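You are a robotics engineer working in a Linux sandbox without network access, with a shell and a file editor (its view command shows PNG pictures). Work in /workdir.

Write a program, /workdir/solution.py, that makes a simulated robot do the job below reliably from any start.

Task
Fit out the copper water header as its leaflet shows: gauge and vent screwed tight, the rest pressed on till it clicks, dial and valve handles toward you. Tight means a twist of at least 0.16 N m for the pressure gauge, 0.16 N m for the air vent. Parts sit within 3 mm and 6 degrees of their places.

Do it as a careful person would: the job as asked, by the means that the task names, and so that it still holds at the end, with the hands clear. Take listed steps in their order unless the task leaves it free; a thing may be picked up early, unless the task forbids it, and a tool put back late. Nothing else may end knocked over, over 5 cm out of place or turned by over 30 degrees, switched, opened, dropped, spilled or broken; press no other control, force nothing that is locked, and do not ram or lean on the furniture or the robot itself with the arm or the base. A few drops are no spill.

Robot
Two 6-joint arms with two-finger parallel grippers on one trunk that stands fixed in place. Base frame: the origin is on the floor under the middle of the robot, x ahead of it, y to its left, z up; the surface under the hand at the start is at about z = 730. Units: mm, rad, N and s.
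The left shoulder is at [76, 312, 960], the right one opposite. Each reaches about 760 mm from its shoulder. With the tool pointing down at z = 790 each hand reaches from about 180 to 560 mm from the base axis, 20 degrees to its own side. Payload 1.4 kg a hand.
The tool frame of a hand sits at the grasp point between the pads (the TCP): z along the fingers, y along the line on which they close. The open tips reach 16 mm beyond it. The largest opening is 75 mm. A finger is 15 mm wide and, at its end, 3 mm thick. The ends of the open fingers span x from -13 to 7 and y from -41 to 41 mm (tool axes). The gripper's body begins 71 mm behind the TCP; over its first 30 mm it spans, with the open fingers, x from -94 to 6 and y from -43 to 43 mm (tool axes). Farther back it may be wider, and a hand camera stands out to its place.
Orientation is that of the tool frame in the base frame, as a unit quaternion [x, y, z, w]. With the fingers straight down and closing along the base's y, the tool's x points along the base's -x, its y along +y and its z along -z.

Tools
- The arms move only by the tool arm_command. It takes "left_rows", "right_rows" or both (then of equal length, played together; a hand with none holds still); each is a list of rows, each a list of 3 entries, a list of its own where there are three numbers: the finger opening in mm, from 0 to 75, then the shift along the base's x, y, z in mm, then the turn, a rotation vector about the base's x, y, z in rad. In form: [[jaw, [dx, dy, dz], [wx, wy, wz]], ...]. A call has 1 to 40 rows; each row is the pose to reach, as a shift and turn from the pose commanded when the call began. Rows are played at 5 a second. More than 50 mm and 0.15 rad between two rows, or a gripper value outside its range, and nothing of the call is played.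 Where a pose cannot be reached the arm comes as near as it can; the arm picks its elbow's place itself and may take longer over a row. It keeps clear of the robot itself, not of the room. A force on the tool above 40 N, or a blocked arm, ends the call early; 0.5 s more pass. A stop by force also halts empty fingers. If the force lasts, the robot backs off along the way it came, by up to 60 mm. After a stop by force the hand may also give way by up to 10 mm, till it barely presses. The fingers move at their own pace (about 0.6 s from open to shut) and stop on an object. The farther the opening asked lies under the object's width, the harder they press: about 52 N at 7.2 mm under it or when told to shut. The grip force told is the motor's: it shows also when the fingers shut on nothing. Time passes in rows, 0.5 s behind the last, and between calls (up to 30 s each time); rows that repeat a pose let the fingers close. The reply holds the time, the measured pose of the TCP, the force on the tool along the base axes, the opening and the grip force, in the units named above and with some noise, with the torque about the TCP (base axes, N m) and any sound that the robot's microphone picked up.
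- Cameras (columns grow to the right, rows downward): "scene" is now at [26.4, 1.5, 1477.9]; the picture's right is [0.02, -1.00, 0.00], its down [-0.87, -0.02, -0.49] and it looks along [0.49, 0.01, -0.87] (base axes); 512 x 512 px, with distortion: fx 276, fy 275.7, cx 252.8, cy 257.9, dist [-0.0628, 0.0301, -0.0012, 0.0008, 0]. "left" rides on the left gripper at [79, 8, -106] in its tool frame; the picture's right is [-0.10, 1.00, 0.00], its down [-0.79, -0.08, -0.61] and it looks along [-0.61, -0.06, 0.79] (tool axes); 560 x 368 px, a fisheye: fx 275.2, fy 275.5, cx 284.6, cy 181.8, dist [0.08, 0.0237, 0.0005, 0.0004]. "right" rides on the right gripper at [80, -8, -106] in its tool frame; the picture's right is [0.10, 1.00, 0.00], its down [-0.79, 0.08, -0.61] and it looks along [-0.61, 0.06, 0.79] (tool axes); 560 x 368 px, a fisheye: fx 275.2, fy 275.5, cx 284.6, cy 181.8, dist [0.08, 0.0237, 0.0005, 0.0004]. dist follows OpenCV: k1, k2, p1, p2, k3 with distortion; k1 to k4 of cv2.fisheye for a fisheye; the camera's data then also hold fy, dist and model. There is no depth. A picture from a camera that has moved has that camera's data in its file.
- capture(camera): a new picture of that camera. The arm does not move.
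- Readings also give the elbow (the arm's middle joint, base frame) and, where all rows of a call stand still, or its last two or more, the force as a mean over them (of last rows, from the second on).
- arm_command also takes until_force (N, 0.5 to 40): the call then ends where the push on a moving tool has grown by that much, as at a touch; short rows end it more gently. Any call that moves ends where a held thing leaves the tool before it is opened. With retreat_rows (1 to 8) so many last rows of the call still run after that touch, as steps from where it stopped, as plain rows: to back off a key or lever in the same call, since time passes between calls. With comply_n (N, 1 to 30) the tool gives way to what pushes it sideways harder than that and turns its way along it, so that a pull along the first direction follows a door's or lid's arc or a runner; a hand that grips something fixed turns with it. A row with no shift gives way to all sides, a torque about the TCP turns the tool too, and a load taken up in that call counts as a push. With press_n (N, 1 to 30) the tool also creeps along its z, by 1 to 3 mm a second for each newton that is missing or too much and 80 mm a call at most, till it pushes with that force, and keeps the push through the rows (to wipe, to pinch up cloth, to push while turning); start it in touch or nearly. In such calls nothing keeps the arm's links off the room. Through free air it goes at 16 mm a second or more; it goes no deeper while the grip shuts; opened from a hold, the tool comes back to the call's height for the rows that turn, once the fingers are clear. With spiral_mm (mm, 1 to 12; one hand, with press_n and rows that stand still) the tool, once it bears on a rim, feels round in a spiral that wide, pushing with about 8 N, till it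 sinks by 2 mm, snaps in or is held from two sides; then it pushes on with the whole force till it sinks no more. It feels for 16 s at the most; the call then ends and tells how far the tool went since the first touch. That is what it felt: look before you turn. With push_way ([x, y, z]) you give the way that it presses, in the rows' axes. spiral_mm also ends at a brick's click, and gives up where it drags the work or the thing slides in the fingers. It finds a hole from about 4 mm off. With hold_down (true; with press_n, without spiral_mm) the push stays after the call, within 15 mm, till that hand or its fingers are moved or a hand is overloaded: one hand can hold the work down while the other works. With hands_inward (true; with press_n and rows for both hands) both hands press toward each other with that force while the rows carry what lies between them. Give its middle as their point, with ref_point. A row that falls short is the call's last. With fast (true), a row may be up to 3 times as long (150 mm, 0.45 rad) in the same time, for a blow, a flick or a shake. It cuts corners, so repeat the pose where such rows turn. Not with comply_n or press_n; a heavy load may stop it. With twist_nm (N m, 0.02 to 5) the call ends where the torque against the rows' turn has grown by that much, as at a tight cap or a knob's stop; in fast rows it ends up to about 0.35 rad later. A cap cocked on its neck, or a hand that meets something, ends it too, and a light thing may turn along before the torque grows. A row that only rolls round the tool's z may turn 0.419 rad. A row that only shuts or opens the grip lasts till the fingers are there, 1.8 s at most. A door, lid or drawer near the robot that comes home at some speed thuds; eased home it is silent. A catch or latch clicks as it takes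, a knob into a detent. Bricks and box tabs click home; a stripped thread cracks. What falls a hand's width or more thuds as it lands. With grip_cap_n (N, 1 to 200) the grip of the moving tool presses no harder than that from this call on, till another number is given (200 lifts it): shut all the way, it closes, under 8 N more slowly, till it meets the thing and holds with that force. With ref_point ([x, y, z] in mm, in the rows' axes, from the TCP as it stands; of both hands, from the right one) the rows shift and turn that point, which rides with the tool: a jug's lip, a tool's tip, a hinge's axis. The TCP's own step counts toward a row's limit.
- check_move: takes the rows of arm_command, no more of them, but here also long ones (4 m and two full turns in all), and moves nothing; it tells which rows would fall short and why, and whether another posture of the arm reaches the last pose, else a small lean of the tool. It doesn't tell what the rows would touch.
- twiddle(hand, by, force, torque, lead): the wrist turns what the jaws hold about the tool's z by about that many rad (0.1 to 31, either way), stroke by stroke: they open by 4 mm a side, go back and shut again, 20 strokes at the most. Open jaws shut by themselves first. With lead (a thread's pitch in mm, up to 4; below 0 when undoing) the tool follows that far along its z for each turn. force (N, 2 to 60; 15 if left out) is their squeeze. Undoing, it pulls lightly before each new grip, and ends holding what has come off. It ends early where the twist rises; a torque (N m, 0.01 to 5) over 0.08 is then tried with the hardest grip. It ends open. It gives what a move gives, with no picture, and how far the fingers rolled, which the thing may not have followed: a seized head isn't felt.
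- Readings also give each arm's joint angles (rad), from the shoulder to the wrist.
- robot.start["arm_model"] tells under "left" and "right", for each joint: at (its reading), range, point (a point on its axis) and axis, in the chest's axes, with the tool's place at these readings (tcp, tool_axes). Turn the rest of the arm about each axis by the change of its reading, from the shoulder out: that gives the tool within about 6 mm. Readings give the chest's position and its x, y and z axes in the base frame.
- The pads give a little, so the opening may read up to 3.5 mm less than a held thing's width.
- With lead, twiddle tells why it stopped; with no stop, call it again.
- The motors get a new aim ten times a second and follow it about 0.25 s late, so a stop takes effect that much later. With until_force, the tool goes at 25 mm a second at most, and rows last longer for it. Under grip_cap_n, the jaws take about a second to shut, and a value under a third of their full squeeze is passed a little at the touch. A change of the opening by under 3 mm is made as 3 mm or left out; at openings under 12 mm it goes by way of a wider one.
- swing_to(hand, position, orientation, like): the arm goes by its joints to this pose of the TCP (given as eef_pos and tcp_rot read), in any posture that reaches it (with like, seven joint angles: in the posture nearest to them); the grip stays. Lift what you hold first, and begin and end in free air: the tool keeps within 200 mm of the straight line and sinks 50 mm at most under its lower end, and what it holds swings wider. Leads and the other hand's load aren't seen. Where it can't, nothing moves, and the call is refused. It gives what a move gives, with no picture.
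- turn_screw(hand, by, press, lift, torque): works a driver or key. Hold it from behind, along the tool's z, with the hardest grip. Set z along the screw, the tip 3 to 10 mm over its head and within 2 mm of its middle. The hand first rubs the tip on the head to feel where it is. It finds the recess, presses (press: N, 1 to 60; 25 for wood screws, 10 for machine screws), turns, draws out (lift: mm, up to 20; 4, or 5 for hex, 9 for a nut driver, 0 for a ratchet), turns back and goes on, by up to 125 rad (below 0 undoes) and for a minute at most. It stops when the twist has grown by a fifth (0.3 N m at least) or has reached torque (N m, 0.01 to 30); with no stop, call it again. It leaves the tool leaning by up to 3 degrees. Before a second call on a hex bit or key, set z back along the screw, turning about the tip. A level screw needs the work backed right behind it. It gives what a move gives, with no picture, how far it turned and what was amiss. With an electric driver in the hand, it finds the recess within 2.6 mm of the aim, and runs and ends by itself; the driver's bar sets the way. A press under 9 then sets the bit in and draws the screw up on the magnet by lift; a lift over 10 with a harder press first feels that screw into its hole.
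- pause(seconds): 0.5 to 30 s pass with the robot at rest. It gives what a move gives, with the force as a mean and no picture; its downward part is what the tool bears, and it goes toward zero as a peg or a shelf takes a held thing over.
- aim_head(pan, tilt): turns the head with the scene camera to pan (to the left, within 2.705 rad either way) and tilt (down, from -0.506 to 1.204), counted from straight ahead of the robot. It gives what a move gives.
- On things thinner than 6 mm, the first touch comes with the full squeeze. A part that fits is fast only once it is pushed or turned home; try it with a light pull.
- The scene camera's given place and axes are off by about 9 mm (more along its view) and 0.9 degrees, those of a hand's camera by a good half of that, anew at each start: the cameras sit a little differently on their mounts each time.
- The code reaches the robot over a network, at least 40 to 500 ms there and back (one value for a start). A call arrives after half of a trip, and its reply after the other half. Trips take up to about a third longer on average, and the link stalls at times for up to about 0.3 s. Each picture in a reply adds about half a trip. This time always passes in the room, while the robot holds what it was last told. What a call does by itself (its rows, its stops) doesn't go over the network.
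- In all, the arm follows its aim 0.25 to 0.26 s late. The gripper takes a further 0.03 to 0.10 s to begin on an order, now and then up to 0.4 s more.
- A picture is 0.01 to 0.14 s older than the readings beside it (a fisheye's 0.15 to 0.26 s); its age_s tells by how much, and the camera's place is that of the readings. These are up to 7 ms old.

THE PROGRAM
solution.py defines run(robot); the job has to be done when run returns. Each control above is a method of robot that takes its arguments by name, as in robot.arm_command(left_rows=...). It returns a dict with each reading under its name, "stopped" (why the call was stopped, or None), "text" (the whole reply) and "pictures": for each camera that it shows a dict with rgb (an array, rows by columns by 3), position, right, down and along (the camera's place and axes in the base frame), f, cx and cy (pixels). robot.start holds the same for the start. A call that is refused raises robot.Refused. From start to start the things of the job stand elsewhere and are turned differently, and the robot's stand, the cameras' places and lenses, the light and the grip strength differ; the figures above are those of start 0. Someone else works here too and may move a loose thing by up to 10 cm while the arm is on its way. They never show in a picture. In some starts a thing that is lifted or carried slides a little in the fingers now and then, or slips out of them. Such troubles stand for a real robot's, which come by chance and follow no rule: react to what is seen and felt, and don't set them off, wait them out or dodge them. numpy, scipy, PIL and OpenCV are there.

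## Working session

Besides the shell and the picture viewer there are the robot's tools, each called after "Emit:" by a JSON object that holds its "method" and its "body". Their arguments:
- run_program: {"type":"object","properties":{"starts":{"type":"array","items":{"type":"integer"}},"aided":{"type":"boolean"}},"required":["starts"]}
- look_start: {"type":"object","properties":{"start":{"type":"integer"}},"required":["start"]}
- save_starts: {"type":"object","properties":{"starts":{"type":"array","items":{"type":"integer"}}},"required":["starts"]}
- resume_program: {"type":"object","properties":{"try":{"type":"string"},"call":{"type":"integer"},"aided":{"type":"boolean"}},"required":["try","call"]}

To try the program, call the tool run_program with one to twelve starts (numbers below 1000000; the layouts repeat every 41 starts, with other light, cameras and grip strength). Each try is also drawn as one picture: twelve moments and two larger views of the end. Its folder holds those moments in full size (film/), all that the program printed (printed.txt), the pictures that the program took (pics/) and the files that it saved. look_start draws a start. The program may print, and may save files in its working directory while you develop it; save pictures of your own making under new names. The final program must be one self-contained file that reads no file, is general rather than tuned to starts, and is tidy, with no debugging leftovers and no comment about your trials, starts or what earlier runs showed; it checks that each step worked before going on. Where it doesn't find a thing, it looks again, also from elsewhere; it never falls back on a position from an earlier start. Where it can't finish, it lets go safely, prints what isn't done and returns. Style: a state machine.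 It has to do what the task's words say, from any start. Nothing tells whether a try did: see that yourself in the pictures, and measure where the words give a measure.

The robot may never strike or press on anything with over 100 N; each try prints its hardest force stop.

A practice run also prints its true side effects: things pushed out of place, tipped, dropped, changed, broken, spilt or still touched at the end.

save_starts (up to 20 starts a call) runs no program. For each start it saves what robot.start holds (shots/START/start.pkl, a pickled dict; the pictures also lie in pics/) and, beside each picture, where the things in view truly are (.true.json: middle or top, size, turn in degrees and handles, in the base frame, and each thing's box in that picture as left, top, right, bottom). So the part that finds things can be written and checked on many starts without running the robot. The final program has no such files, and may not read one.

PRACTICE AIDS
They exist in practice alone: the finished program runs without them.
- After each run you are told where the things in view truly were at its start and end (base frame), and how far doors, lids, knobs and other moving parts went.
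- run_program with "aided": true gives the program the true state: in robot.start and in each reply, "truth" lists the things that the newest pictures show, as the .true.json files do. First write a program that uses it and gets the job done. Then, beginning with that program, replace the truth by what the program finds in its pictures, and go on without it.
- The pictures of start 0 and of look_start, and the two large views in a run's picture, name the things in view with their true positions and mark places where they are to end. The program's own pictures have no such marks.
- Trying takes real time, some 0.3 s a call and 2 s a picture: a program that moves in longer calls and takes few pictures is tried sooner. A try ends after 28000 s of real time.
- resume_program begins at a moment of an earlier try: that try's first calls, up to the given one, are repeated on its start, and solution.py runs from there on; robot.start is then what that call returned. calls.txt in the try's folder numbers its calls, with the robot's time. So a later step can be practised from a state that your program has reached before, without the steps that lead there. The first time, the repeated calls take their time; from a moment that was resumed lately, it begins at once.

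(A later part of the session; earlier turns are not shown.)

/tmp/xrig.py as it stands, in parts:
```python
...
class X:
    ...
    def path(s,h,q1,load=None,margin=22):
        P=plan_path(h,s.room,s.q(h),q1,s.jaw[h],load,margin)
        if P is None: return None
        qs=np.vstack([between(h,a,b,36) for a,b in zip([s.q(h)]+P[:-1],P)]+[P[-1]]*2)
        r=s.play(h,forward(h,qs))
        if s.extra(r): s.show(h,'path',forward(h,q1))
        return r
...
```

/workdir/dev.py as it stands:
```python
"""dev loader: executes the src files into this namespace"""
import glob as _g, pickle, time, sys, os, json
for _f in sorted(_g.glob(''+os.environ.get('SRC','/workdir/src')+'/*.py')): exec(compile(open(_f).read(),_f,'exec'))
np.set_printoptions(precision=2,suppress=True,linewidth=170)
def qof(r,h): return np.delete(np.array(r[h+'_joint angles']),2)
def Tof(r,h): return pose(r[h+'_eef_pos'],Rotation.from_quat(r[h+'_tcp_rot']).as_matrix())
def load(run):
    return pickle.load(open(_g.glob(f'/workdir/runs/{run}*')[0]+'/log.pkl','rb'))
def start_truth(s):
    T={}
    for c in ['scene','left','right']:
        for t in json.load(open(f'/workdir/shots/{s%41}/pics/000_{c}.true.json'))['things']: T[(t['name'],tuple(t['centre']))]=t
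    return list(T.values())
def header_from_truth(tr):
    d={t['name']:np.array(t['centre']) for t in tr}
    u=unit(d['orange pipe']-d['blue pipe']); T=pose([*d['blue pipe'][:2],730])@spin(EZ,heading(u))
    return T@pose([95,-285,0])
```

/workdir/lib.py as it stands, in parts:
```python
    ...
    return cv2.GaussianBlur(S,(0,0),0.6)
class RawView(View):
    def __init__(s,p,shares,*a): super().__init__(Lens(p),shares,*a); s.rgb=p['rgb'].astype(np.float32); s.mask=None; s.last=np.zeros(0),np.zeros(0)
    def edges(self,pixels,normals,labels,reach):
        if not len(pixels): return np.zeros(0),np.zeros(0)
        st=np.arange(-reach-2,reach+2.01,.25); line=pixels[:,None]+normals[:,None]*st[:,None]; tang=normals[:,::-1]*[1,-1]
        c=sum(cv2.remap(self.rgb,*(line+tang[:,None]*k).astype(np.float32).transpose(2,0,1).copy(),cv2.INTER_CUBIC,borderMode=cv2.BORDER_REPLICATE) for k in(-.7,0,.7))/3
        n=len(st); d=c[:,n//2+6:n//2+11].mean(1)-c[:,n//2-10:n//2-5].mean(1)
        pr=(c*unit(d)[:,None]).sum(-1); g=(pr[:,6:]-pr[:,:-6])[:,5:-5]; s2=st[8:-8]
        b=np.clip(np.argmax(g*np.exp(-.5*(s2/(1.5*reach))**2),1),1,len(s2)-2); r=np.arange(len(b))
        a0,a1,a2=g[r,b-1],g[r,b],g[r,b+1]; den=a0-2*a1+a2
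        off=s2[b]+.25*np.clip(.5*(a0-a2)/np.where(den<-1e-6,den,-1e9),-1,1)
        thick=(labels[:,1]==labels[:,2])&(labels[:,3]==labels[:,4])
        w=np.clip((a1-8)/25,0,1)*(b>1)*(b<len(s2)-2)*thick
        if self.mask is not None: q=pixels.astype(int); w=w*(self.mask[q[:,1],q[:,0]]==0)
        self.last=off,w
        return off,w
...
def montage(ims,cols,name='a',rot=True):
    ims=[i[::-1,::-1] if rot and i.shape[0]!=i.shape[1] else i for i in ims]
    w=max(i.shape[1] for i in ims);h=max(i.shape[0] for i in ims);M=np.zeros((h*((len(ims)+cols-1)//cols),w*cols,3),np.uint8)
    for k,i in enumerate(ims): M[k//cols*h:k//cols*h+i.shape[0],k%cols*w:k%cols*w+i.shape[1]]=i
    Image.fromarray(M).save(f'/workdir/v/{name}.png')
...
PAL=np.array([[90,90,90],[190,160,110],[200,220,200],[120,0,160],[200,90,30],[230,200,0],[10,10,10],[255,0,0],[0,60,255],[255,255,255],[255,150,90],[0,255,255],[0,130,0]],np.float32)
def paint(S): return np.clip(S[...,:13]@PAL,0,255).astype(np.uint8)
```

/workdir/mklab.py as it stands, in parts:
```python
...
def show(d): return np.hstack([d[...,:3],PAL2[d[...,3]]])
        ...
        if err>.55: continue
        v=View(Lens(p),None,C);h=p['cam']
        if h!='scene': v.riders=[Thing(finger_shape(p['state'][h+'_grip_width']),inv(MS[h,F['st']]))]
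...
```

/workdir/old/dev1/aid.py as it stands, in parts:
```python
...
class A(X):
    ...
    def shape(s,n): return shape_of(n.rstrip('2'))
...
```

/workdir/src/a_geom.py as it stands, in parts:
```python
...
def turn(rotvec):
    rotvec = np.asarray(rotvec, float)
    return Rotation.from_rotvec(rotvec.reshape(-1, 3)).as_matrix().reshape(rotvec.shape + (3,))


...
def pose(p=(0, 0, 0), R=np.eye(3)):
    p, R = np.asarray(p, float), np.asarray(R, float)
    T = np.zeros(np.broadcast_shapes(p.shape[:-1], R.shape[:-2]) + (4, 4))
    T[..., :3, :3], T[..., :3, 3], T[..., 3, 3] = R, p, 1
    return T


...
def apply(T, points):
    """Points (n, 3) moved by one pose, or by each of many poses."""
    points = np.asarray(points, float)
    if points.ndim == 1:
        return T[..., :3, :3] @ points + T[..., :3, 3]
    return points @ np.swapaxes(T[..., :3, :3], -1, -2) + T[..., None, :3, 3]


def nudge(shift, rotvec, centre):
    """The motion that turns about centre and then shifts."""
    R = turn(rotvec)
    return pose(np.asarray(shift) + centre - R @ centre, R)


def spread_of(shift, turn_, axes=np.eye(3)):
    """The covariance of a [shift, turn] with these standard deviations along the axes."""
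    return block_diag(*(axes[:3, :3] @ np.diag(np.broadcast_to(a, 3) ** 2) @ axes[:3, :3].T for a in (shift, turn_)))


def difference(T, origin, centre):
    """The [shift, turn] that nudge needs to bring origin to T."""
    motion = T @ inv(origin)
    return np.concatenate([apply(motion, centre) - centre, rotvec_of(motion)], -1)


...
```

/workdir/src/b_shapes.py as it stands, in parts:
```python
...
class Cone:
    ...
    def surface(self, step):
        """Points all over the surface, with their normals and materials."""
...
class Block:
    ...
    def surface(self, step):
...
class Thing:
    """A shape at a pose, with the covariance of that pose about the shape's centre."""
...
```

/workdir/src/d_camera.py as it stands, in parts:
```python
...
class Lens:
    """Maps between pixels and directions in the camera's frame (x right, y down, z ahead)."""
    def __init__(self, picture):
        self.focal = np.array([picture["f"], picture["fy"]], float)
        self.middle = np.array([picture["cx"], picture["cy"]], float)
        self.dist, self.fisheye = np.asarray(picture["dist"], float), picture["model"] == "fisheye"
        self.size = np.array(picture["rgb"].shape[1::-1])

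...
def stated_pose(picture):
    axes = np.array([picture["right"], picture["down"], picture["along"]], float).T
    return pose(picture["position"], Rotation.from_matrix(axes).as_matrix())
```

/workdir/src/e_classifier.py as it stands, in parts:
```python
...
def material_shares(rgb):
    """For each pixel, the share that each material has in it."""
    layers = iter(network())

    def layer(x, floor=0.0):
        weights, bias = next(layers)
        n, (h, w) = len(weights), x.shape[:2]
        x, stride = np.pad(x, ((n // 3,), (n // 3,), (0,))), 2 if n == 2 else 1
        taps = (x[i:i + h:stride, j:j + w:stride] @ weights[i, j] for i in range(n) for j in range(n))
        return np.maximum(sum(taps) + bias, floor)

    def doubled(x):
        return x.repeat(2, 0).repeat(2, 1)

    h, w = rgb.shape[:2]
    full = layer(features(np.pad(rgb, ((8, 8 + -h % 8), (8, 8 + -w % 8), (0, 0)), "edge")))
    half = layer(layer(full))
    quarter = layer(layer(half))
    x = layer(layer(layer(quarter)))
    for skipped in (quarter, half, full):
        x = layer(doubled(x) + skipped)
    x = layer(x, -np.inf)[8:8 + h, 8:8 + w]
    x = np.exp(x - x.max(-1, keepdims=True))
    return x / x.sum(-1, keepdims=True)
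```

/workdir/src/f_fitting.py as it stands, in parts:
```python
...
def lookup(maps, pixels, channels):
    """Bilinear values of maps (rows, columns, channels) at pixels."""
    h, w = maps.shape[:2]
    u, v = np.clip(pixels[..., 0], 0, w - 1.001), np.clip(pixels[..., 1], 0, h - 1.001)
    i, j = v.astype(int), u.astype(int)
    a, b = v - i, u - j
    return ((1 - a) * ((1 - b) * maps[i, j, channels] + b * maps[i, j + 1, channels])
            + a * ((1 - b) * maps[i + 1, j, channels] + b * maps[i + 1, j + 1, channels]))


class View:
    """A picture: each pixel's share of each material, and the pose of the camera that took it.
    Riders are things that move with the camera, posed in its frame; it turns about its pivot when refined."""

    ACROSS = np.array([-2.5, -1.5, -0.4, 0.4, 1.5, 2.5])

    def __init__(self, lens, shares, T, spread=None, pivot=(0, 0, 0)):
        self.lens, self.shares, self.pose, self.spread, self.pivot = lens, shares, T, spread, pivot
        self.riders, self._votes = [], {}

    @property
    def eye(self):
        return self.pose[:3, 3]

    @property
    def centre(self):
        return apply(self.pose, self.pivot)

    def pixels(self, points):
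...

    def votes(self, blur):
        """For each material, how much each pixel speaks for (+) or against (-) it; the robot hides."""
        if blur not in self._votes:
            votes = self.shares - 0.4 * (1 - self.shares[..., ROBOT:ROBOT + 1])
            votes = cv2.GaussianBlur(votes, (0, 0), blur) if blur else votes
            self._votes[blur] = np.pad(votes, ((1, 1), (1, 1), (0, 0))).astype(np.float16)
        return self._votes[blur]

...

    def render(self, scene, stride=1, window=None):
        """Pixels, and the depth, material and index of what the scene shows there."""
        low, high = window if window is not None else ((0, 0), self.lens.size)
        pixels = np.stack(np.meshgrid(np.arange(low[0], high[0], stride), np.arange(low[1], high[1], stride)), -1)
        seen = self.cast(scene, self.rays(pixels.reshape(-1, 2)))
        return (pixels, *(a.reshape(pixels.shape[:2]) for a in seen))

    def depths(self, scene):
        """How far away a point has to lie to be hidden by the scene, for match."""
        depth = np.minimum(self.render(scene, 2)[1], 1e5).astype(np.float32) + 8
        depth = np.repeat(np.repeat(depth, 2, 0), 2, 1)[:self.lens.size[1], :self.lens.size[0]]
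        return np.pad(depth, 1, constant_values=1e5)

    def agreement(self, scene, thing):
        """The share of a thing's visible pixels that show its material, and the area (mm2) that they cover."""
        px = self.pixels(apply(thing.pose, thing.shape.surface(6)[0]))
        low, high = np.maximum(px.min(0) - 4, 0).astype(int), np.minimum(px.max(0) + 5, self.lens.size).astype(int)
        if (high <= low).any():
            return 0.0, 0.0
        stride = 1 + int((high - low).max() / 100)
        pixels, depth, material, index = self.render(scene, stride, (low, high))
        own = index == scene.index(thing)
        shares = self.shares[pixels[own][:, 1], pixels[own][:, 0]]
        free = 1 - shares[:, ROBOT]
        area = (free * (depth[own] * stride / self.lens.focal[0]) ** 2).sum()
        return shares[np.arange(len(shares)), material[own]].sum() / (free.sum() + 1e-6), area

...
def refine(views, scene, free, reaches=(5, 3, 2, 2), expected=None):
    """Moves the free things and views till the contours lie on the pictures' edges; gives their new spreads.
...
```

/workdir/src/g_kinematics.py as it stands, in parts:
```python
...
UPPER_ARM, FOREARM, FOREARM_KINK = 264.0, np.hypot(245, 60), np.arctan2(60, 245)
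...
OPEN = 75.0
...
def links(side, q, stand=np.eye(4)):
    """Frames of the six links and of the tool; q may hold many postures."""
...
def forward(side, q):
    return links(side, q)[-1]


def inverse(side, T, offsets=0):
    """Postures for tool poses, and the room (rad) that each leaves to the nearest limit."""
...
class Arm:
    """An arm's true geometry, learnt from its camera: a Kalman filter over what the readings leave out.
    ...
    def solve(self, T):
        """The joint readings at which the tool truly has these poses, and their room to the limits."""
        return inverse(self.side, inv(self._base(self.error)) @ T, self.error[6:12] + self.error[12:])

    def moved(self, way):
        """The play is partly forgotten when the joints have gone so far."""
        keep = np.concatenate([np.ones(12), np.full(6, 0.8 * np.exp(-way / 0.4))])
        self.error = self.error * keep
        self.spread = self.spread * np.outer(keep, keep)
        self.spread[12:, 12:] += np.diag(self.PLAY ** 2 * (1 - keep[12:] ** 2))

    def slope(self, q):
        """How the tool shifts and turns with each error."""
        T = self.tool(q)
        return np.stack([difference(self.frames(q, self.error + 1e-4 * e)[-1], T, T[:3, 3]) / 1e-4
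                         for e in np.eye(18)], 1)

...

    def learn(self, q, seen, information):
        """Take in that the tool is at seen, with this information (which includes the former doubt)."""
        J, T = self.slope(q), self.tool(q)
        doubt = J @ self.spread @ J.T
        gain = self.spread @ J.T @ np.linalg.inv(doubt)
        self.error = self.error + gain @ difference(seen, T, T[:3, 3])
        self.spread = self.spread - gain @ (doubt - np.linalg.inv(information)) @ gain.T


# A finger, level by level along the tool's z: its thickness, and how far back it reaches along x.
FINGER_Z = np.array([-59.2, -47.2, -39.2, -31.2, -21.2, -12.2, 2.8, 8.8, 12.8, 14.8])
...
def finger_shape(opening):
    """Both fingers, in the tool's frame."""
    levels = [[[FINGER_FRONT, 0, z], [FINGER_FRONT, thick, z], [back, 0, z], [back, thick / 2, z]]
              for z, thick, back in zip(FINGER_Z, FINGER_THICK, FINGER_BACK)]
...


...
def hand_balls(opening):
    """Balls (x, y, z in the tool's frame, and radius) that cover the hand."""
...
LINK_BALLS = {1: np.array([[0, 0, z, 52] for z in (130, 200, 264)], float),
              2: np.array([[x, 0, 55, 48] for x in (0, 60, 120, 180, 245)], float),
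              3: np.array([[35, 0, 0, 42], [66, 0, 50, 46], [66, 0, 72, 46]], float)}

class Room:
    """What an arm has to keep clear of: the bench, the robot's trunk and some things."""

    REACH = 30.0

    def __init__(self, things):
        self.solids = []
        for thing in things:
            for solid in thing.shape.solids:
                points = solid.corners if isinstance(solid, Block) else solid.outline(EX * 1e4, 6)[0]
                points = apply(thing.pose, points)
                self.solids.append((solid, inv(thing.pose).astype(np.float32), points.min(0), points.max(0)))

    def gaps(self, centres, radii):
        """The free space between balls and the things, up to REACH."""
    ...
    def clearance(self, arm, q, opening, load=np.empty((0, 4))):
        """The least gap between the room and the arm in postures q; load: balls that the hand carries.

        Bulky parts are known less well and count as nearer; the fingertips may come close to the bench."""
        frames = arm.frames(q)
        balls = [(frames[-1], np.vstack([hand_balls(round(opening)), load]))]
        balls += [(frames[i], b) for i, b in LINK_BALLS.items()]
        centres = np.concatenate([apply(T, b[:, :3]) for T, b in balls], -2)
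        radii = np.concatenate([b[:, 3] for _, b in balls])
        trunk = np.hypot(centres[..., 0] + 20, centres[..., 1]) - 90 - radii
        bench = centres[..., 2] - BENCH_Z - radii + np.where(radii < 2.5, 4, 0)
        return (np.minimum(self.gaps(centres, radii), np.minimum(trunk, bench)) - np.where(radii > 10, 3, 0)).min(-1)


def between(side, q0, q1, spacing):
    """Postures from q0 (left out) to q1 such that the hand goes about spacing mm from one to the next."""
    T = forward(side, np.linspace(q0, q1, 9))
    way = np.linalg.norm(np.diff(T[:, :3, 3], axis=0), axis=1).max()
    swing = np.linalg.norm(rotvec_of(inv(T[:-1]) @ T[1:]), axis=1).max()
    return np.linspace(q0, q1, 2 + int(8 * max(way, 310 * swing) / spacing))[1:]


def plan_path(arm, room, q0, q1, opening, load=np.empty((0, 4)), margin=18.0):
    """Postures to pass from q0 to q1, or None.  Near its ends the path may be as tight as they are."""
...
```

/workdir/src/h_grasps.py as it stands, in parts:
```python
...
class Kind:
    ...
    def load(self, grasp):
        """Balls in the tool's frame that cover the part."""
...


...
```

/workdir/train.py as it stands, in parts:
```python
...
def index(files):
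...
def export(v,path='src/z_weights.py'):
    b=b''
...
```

```bash
cd /workdir; cat train1.txt | tail -5; python - <<'E'
s=open('src/f_fitting.py').read()
s=s.replace('''    """Bilinear values of maps (rows, columns, channels) at pixels."""''','''    """Bilinear values, from 0 to 1, of 8-bit maps (rows, columns, channels) at pixels."""''')
s=s.replace('''maps[i + 1, j + 1, channels]))
''','''maps[i + 1, j + 1, channels])) / 255
''')
a=s.index("    def __init__(self, lens, shares");b=s.index("    @property")
s=s[:a]+'''    def __init__(self, picture, T, spread=None, pivot=(0, 0, 0)):
        self.lens, self.shares = Lens(picture), material_shares(picture["rgb"])
        self.pose, self.spread, self.pivot, self.riders = T, spread, pivot, []
        self.expect(None)

'''+s[b:]
a=s.index("    def votes(self");b=s.index("    def render(")
s=s[:a]+'''    def expect(self, scene):
        """From now on, what this scene (or nothing) hides or explains gets no vote."""
        self._votes, self._bar = {}, (255 - self.shares[..., ROBOT]) // 5 * 2
        self._depth = np.full(self._bar.shape, 1e4, np.float16)
        if scene is not None:
            depth, material = (a.repeat(2, 0).repeat(2, 1) for a in self.render(scene, 2)[1:3])
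            (h, w), kit = self._bar.shape, np.where(material > ROBOT, material, ROBOT)[..., None]
            known = np.take_along_axis(self.shares, kit[:h, :w], 2)[..., 0] * (material[:h, :w] > ROBOT)
            self._bar, self._depth = np.maximum(self._bar, known), np.minimum(depth[:h, :w] + 8, self._depth)

    def votes(self, points, materials, blur):
        """How much the picture speaks for (+) or against (-) these materials at points in the camera's frame."""
        far = np.sqrt(np.einsum("...i,...i->...", points, points))
        blur = int(np.clip(np.rint(2 * np.log2(blur * self.lens.focal[0] / far.ravel()[::7].mean())), -2, 7))
        if blur not in self._votes:
            votes = cv2.GaussianBlur(self.shares.astype(np.int16) - self._bar[..., None], (0, 0), 2 ** (blur / 2))
            self._votes[blur] = (votes >> 1).astype(np.int8)
        pixels = self.lens.pixels(points)
        u, v = (np.clip(pixels[..., i] + 0.5, 0, self.lens.size[i] - 1).astype(int) for i in (0, 1))
        seen = (np.abs(u - pixels[..., 0]) + np.abs(v - pixels[..., 1]) < 1.5) & (far < self._depth[v, u])
        return self._votes[blur][v, u, materials] * (seen / np.float32(127)), seen, far

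    def match(self, shape, poses, step, blur):
        """For many poses of a shape, the votes summed over the area (mm2) that it would show."""
        points, normals, materials = shape.surface(step)
        sums = []
        for T in np.array_split(inv(self.pose) @ poses, len(poses) * len(points) // 60000 + 1):
            R = np.swapaxes(T[:, :3, :3], 1, 2).astype(np.float32)
            p, n = points.astype(np.float32) @ R + T[:, None, :3, 3].astype(np.float32), normals.astype(np.float32) @ R
            votes, _, far = self.votes(p, materials, blur)
            sums.append((votes * np.maximum(-np.einsum("ijk,ijk->ij", p, n), 0) / far).sum(1))
        return np.concatenate(sums) * step ** 2

'''+s[b:]
a=s.index("    def depths(self");b=s.index("    def agreement(")
s=s[:a]+s[b:]
s=s.replace("shares = self.shares[pixels[own][:, 1], pixels[own][:, 0]]\n","shares = self.shares[pixels[own][:, 1], pixels[own][:, 0]] / 255\n")
open('src/f_fitting.py','w').write(s)
s=open('src/e_classifier.py').read()
s=s.replace("    return x / x.sum(-1, keepdims=True)","    return (255 * x / x.sum(-1, keepdims=True) + 0.5).astype(np.uint8)").replace("the share that each material has in it.","the share (0 to 255) that each material has in it.")
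open('src/e_classifier.py','w').write(s)
s=open('src/d_camera.py').read()
s=s.replace('''        self.focal = np.array([picture["f"], picture["fy"]], float)
        self.middle = np.array([picture["cx"], picture["cy"]], float)
        self.dist, self.fisheye = np.asarray(picture["dist"], float), picture["model"] == "fisheye"''','''        self.focal = np.array([picture["f"], picture["fy"]], np.float32)
        self.middle = np.array([picture["cx"], picture["cy"]], np.float32)
        self.dist, self.fisheye = [float(k) for k in picture["dist"]], picture["model"] == "fisheye"''')
open('src/d_camera.py','w').write(s)
s=open('lib.py').read()
s=s.replace("class RawView(View):\n    def __init__(s,p,shares,*a): super().__init__(Lens(p),shares,*a);","class Cam(View):\n    def __init__(s,p,T,spread=None,pivot=(0,0,0)): s.lens=Lens(p);s.pose=T;s.spread=spread;s.pivot=pivot;s.riders=[]\nclass RawView(Cam):\n    def __init__(s,p,*a): super().__init__(p,*a);")
s=s.replace("return np.clip(S[...,:13]@PAL,0,255)","return np.clip(S[...,:13].astype(np.float32)@PAL/255,0,255)")
open('lib.py','w').write(s)
s=open('mklab.py').read().replace("View(Lens(p),None,C)","Cam(p,C)");open('mklab.py','w').write(s)
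E
cat > /tmp/t.py <<'E'
import sys;sys.path.insert(0,'/workdir')
import train,pickle;train.export(pickle.load(open(sys.argv[1],'rb')))
E
cp /tmp/t.py exp.py; sleep 560; tail -3 train1.txt
```

```text
53201 471
819 0.05 1.0172
1618 0.10 0.7092
2406 0.15 0.6506
4766 0.30 0.5515
5567 0.35 0.5349
6377 0.40 0.5153
```

```bash
cd /workdir; export OMP_NUM_THREADS=1 OPENBLAS_NUM_THREADS=1; cat > /tmp/t.py <<'E'
import sys;sys.path.insert(0,'/workdir')
from dev import *
for run in('014_start4','014_start8','014_start26','014_start32'):
  L=load(run)
  for h in SIGN:
    aim=Tof(L['start'],h);R=[]
    for name,k,r in L['log']:
        if name=='arm_command' and h+'_rows' in k:
            Ts=np.array([pose(aim[:3,3]+d,turn(w)@aim[:3,:3]) for _,d,w in k[h+'_rows']]);aim=Ts[-1];qs=inverse(h,Ts)[0]
            q=inverse(h,pose(r[h+'_eef_pos'],forward(h,qof(r,h))[:3,:3]))[0]
            if len(qs)>8 and np.allclose(Ts[-1],Ts[-2]): R.append(np.r_[(qs[-1]-q)/DEG,(qs[-1]-qs[-7])/DEG,np.linalg.norm(forward(h,qof(r,h))[:3,3]-r[h+'_eef_pos'])])
    R=np.array(R);out=[]
    for j in range(6):
        A=np.stack([np.sign(R[:,6+j]),0*R[:,0]+1],1);x=np.linalg.lstsq(A,R[:,j])[0];out.append((*x,np.std(R[:,j]-A@x)))
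    print(run,h,*np.array(out).T,R[:,12].max().round(1))
E
python /tmp/t.py
```

```text
014_start4 left [0.08 0.13 0.03 0.13 0.17 0.13] [-0.06  0.07  0.05 -0.08 -0.04 -0.02] [0.23 0.32 0.47 0.31 0.13 0.24] 0.9
014_start4 right [-0.06 -0.07 -0.33  0.14  0.08  0.08] [ 0.    0.04  0.06 -0.06  0.04 -0.11] [0.2  0.44 0.67 0.51 0.17 0.22] 0.9
014_start8 left [0.05 0.13 0.17 0.13 0.21 0.29] [ 0.02 -0.07  0.1  -0.01  0.02  0.04] [0.13 0.19 0.33 0.28 0.13 0.14] 0.8
014_start8 right [0.05 0.21 0.14 0.05 0.03 0.17] [-0.03  0.1  -0.32  0.24 -0.   -0.09] [0.12 0.25 0.27 0.24 0.14 0.21] 0.9
014_start26 left [ 0.04 -0.04 -0.11  0.19  0.22  0.22] [-0.02 -0.    0.    0.06  0.03 -0.  ] [0.2  0.25 0.52 0.41 0.14 0.13] 1.1
014_start26 right [0.03 0.14 0.05 0.3  0.05 0.1 ] [ 0.07 -0.03 -0.12  0.21  0.03  0.11] [0.2  0.35 0.47 0.4  0.16 0.21] 1.1
014_start32 left [-0.03  0.03 -0.1   0.17  0.15  0.18] [ 0.03  0.03  0.08 -0.18 -0.04  0.12] [0.13 0.21 0.35 0.25 0.15 0.16] 0.7
014_start32 right [-0.05  0.17  0.11 -0.1   0.1   0.13] [-0.02 -0.12  0.04 -0.01 -0.06 -0.08] [0.17 0.28 0.46 0.31 0.14 0.19] 0.8
```

```bash
cd /workdir; python - <<'E'
s=open('src/g_kinematics.py').read()
a=s.index("    def learn(self");b=s.index("# A finger, level by level")
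s=s[:a]+'''    def learn(self, q, seen, spread):
        """Take in that the tool is at seen, with this spread; no picture is trusted beyond its own flaws."""
        J, T = self.slope(q), self.tool(q)
        doubt = J @ self.spread @ J.T
        news = np.linalg.inv(spread) - np.linalg.inv(doubt)
        news = news @ np.linalg.inv(np.eye(6) + spread_of(0.5, 0.2 * DEG) @ news)
        gain = self.spread @ J.T @ np.linalg.inv(doubt)
        self.error = self.error + gain @ difference(seen, T, T[:3, 3])
        self.spread = self.spread - gain @ (doubt - np.linalg.inv(np.linalg.inv(doubt) + news)) @ gain.T


'''+s[b:]
a=s.index("class Room:");b=s.index("    def __init__(self, things)")
s=s[:a]+'''def body_gap(side, q, opening):
    """The least gap between the hand and the robot's own mounting plate, arm bases and upper arm."""
    frames, balls = links(side, q), hand_balls(round(opening))[::-1]
    balls = balls[(balls[:, 3] > 10) | (balls[:, 3] < 2)]
    p, r = apply(frames[-1], balls[:, :3]), balls[:, 3]
    plate = np.hypot(np.maximum(np.maximum(p[..., 0] - 156, np.abs(p[..., 1]) - 436), 0),
                     np.maximum(np.abs(p[..., 2] - 825) - 35, 0))
    bases = np.hypot(np.maximum(np.hypot(p[..., 0] - 60, np.abs(p[..., 1]) - 300) - 60, 0),
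                     np.maximum(p[..., 2] - 1000, 0))
    p = apply(inv(frames[1]), p)
    upper = np.linalg.norm(p - EZ * np.clip(p[..., 2:], 0, UPPER_ARM), axis=-1) - 50
    return (np.minimum(np.minimum(plate, bases), upper) - r).min(-1)


class Room:
    """What an arm has to keep clear of: the bench, the robot itself and some things."""

    REACH = 30.0

'''+s[b:]
s=s.replace('''    def __init__(self, things):
        self.solids = []
''','''    def __init__(self, things, bench=None):
        self.solids, self.bench = [], bench
''')
a=s.index("        Bulky parts are known");b=s.index("def between(")
s=s[:a]+'''        Bulky parts are known less well and count as nearer; the fingertips may come close to the bench."""
        frames = arm.frames(q)
        balls = [(frames[-1], np.vstack([hand_balls(round(opening)), load]))]
        balls += [(frames[i], b) for i, b in LINK_BALLS.items()]
        centres = np.concatenate([apply(T, b[:, :3]) for T, b in balls], -2)
        radii = np.concatenate([b[:, 3] for _, b in balls])
        above = centres[..., 2] - BENCH_Z - radii + np.where(radii < 2.5, 4, 0)
        gap = (np.minimum(self.gaps(centres, radii), above) - np.where(radii > 10, 3, 0)).min(-1)
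        if len(load):
            gap = np.minimum(gap, self.inset(frames[-1][..., :3, 3]) + 15)
        return np.minimum(gap, body_gap(arm.side, q, opening))

    def inset(self, points):
        """How far inside the bench's edges the points lie."""
        p = apply(inv(self.bench), points)[..., :2]
        return np.minimum(p - BENCH_LOW, BENCH_HIGH - p).min(-1)


'''+s[b:]
open('src/g_kinematics.py','w').write(s)
E
cat > src/i_hands.py <<'E'
# --------------------------------------------------------------------------
# A hand: its moves, its grip and its camera.
# --------------------------------------------------------------------------

PARKED = np.array([-1.65, -0.1, 1.75, 1.3, np.pi / 2, 0.0])
NO_LOAD = np.empty((0, 4))


class Trouble(Exception):
    """A step didn't work out; the text tells how."""


class Hand:
    """Poses here are true ones, as far as the arm's geometry is known, unless they are called readings."""

    def __init__(self, robot, side):
        self.robot, self.side, self.arm = robot, side, Arm(side)
        self.sounds, self.part, self.grasp = [], None, None
        self.q = None
        self.read(robot.start)
        self.aim, self.jaw = self.reading, min(self.width, OPEN)
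        mount = inv(self.reading) @ stated_pose(robot.start["pictures"][side])
        self.fingers = Thing(finger_shape(self.width), inv(mount), spread_of(4.5, 0.4 * DEG))

    def read(self, reply):
        side, before = self.side, self.q
        axes = forward(side, np.delete(reply[side + "_joint angles"], 2))[:3, :3]
        self.reading = pose(reply[side + "_eef_pos"], axes)
        self.q = inverse(side, self.reading)[0]
        self.width = reply[side + "_grip_width"]
        self.force, self.moment = np.array(reply[side + "_force"]), np.array(reply[side + "_moment"])
        self.sounds += [str(reply["heard"])] if reply.get("heard") else []
        if before is not None:
            self.arm.moved(np.abs(self.q - before).max())

    @property
    def tool(self):
        return self.arm.tool(self.q)

    @property
    def mount(self):
        return inv(self.fingers.pose)

    @property
    def load(self):
        return self.part.kind.load(self.grasp) if self.part else NO_LOAD

    def play(self, readings, **options):
        """Sends the tool through these pose readings; tells whether it got to the last one without a stop."""
        while len(readings):
            moves = difference(readings[:40], self.aim, self.aim[:3, 3])
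            count = max(1, int(np.cumprod(np.linalg.norm(moves[:, 3:], axis=1) < 2.6).sum()))
            rows = [[float(self.jaw), m[:3].tolist(), m[3:].tolist()] for m in moves[:count]]
            reply = self.robot.arm_command(**{self.side + "_rows": rows}, **options)
            self.read(reply)
            if reply["stopped"] or any("out of reach" in key for key in reply):
                self.aim = self.reading
                return False
            self.aim, readings = readings[count - 1], readings[count:]
        return True

    def follow(self, poses, rest=1, **options):
        """Runs through true poses and stays at the last for some rows."""
        q, room = self.arm.solve(poses)
        if room.min() < -0.01:
            raise Trouble("a pose is out of the arm's reach")
        return self.play(forward(self.side, np.vstack([q] + [q[-1]] * rest)), **options)

    def glide(self, goal, step=20.0, rest=1, **options):
        """Goes straight to a pose, so many mm a row."""
        start = self.tool
        move = difference(goal, start, start[:3, 3])
        count = 1 + int(max(np.linalg.norm(move[:3]), 300 * np.linalg.norm(move[3:])) / step)
        moves = np.outer(np.arange(1, count + 1) / count, move)
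        return self.follow(nudge(moves[:, :3], moves[:, 3:], start[:3, 3]) @ start, rest, **options)

    def settle(self, goal, tolerance=0.5):
        """Pulls the aim past the joints' friction till the readings put the tool at the goal."""
        for _ in range(4):
            move = difference(goal, self.tool, self.tool[:3, 3])
            lead = np.linalg.norm(self.aim[:3, 3] + move[:3] - self.reading[:3, 3])
            if np.linalg.norm(move[:3]) < tolerance or lead > 7:
                break
            self.play(np.array([nudge(move[:3], move[3:], self.aim[:3, 3]) @ self.aim] * 2))

    def travel(self, room, q, jaw=None):
        """Goes to a posture by a free way, and sets the opening on it."""
        jaw = self.jaw if jaw is None else jaw
        opening = self.width if self.part else max(jaw, self.jaw)
        for margin in (18, 9, 4):
            corners = plan_path(self.arm, room, self.q, q, opening, self.load, margin)
            if corners:
                break
        else:
            raise Trouble("no free way was found for the %s arm" % self.side)
        legs = [between(self.side, a, b, 36) for a, b in zip([self.q] + corners, corners)]
        self.jaw = jaw
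        if not self.play(forward(self.side, np.vstack(legs + [q] * 2))):
            raise Trouble("the %s arm was stopped on its way" % self.side)

    def grip(self, jaw):
        self.jaw = jaw
        self.play(np.array([self.aim] * 2))

    def view(self):
        """A new picture, at the pose that the arm's readings give it."""
        picture = self.robot.capture(camera=self.side)["pictures"][self.side]
        view = View(picture, self.tool @ self.mount, self.arm.doubt(self.q), self.fingers.pose[:3, 3])
        self.fingers.shape = finger_shape(round(self.width, 1))
        view.riders = [self.fingers]
        return view

    def calibrate(self, view):
        """Finds how the camera sits on the hand from the outline of the empty fingers."""
        view.pose, view.riders = np.eye(4), []
        reaches = (24, 16, 10, 6, 3, 2, 2) if self.fingers.spread[0, 0] > 4 else (3, 2)
        self.fingers.spread = refine([view], [self.fingers], [self.fingers], reaches)[0] + spread_of(0.1, 0.03 * DEG)
        view.pose, view.riders, view.pivot = self.tool @ self.mount, [self.fingers], self.fingers.pose[:3, 3]
E
tail -2 train1.txt; export OMP_NUM_THREADS=1 OPENBLAS_NUM_THREADS=1; python exp.py net1.pkl; wc src/z_weights.py; cat > /tmp/t.py <<'E'
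import sys;sys.path.insert(0,'/workdir')
from lib import *
L=load('014_start32');ims=[]
for i in(0,5,9,14,22,27):
    p=L['pics'][i];t=time.time();S=material_shares(p['rgb']);t=time.time()-t;im=np.hstack([p['rgb'],paint(S)]);ims.append(im[60:428] if i==0 else im[::-1,::-1])
print(t);montage(ims,2,rot=False)
E
python /tmp/t.py
```

```text
7199 0.45 0.4896
8005 0.50 0.4968
  507   524 59992 src/z_weights.py
0.2650887966156006
```

```bash
cd /workdir; tail -3 train1.txt; ls; ls src; wc -l src/*.py
```

```text
7199 0.45 0.4896
8005 0.50 0.4968
8757 0.55 0.4611
__pycache__
data
dev.py
exp.py
feas.py
fing.pkl
lab.py
leaf.pkl
lib.py
mklab.py
mont.py
net1.pkl
old
pics
pm.py
runs
shots
solution.py
src
start0
train.py
train1.txt
up.py
v
a_geom.py
b_shapes.py
c_things.py
d_camera.py
e_classifier.py
f_fitting.py
g_kinematics.py
h_grasps.py
i_hands.py
z_weights.py
   100 src/a_geom.py
   200 src/b_shapes.py
    66 src/c_things.py
    48 src/d_camera.py
    49 src/e_classifier.py
   194 src/f_fitting.py
   268 src/g_kinematics.py
   144 src/h_grasps.py
   118 src/i_hands.py
   507 src/z_weights.py
  1694 total
```

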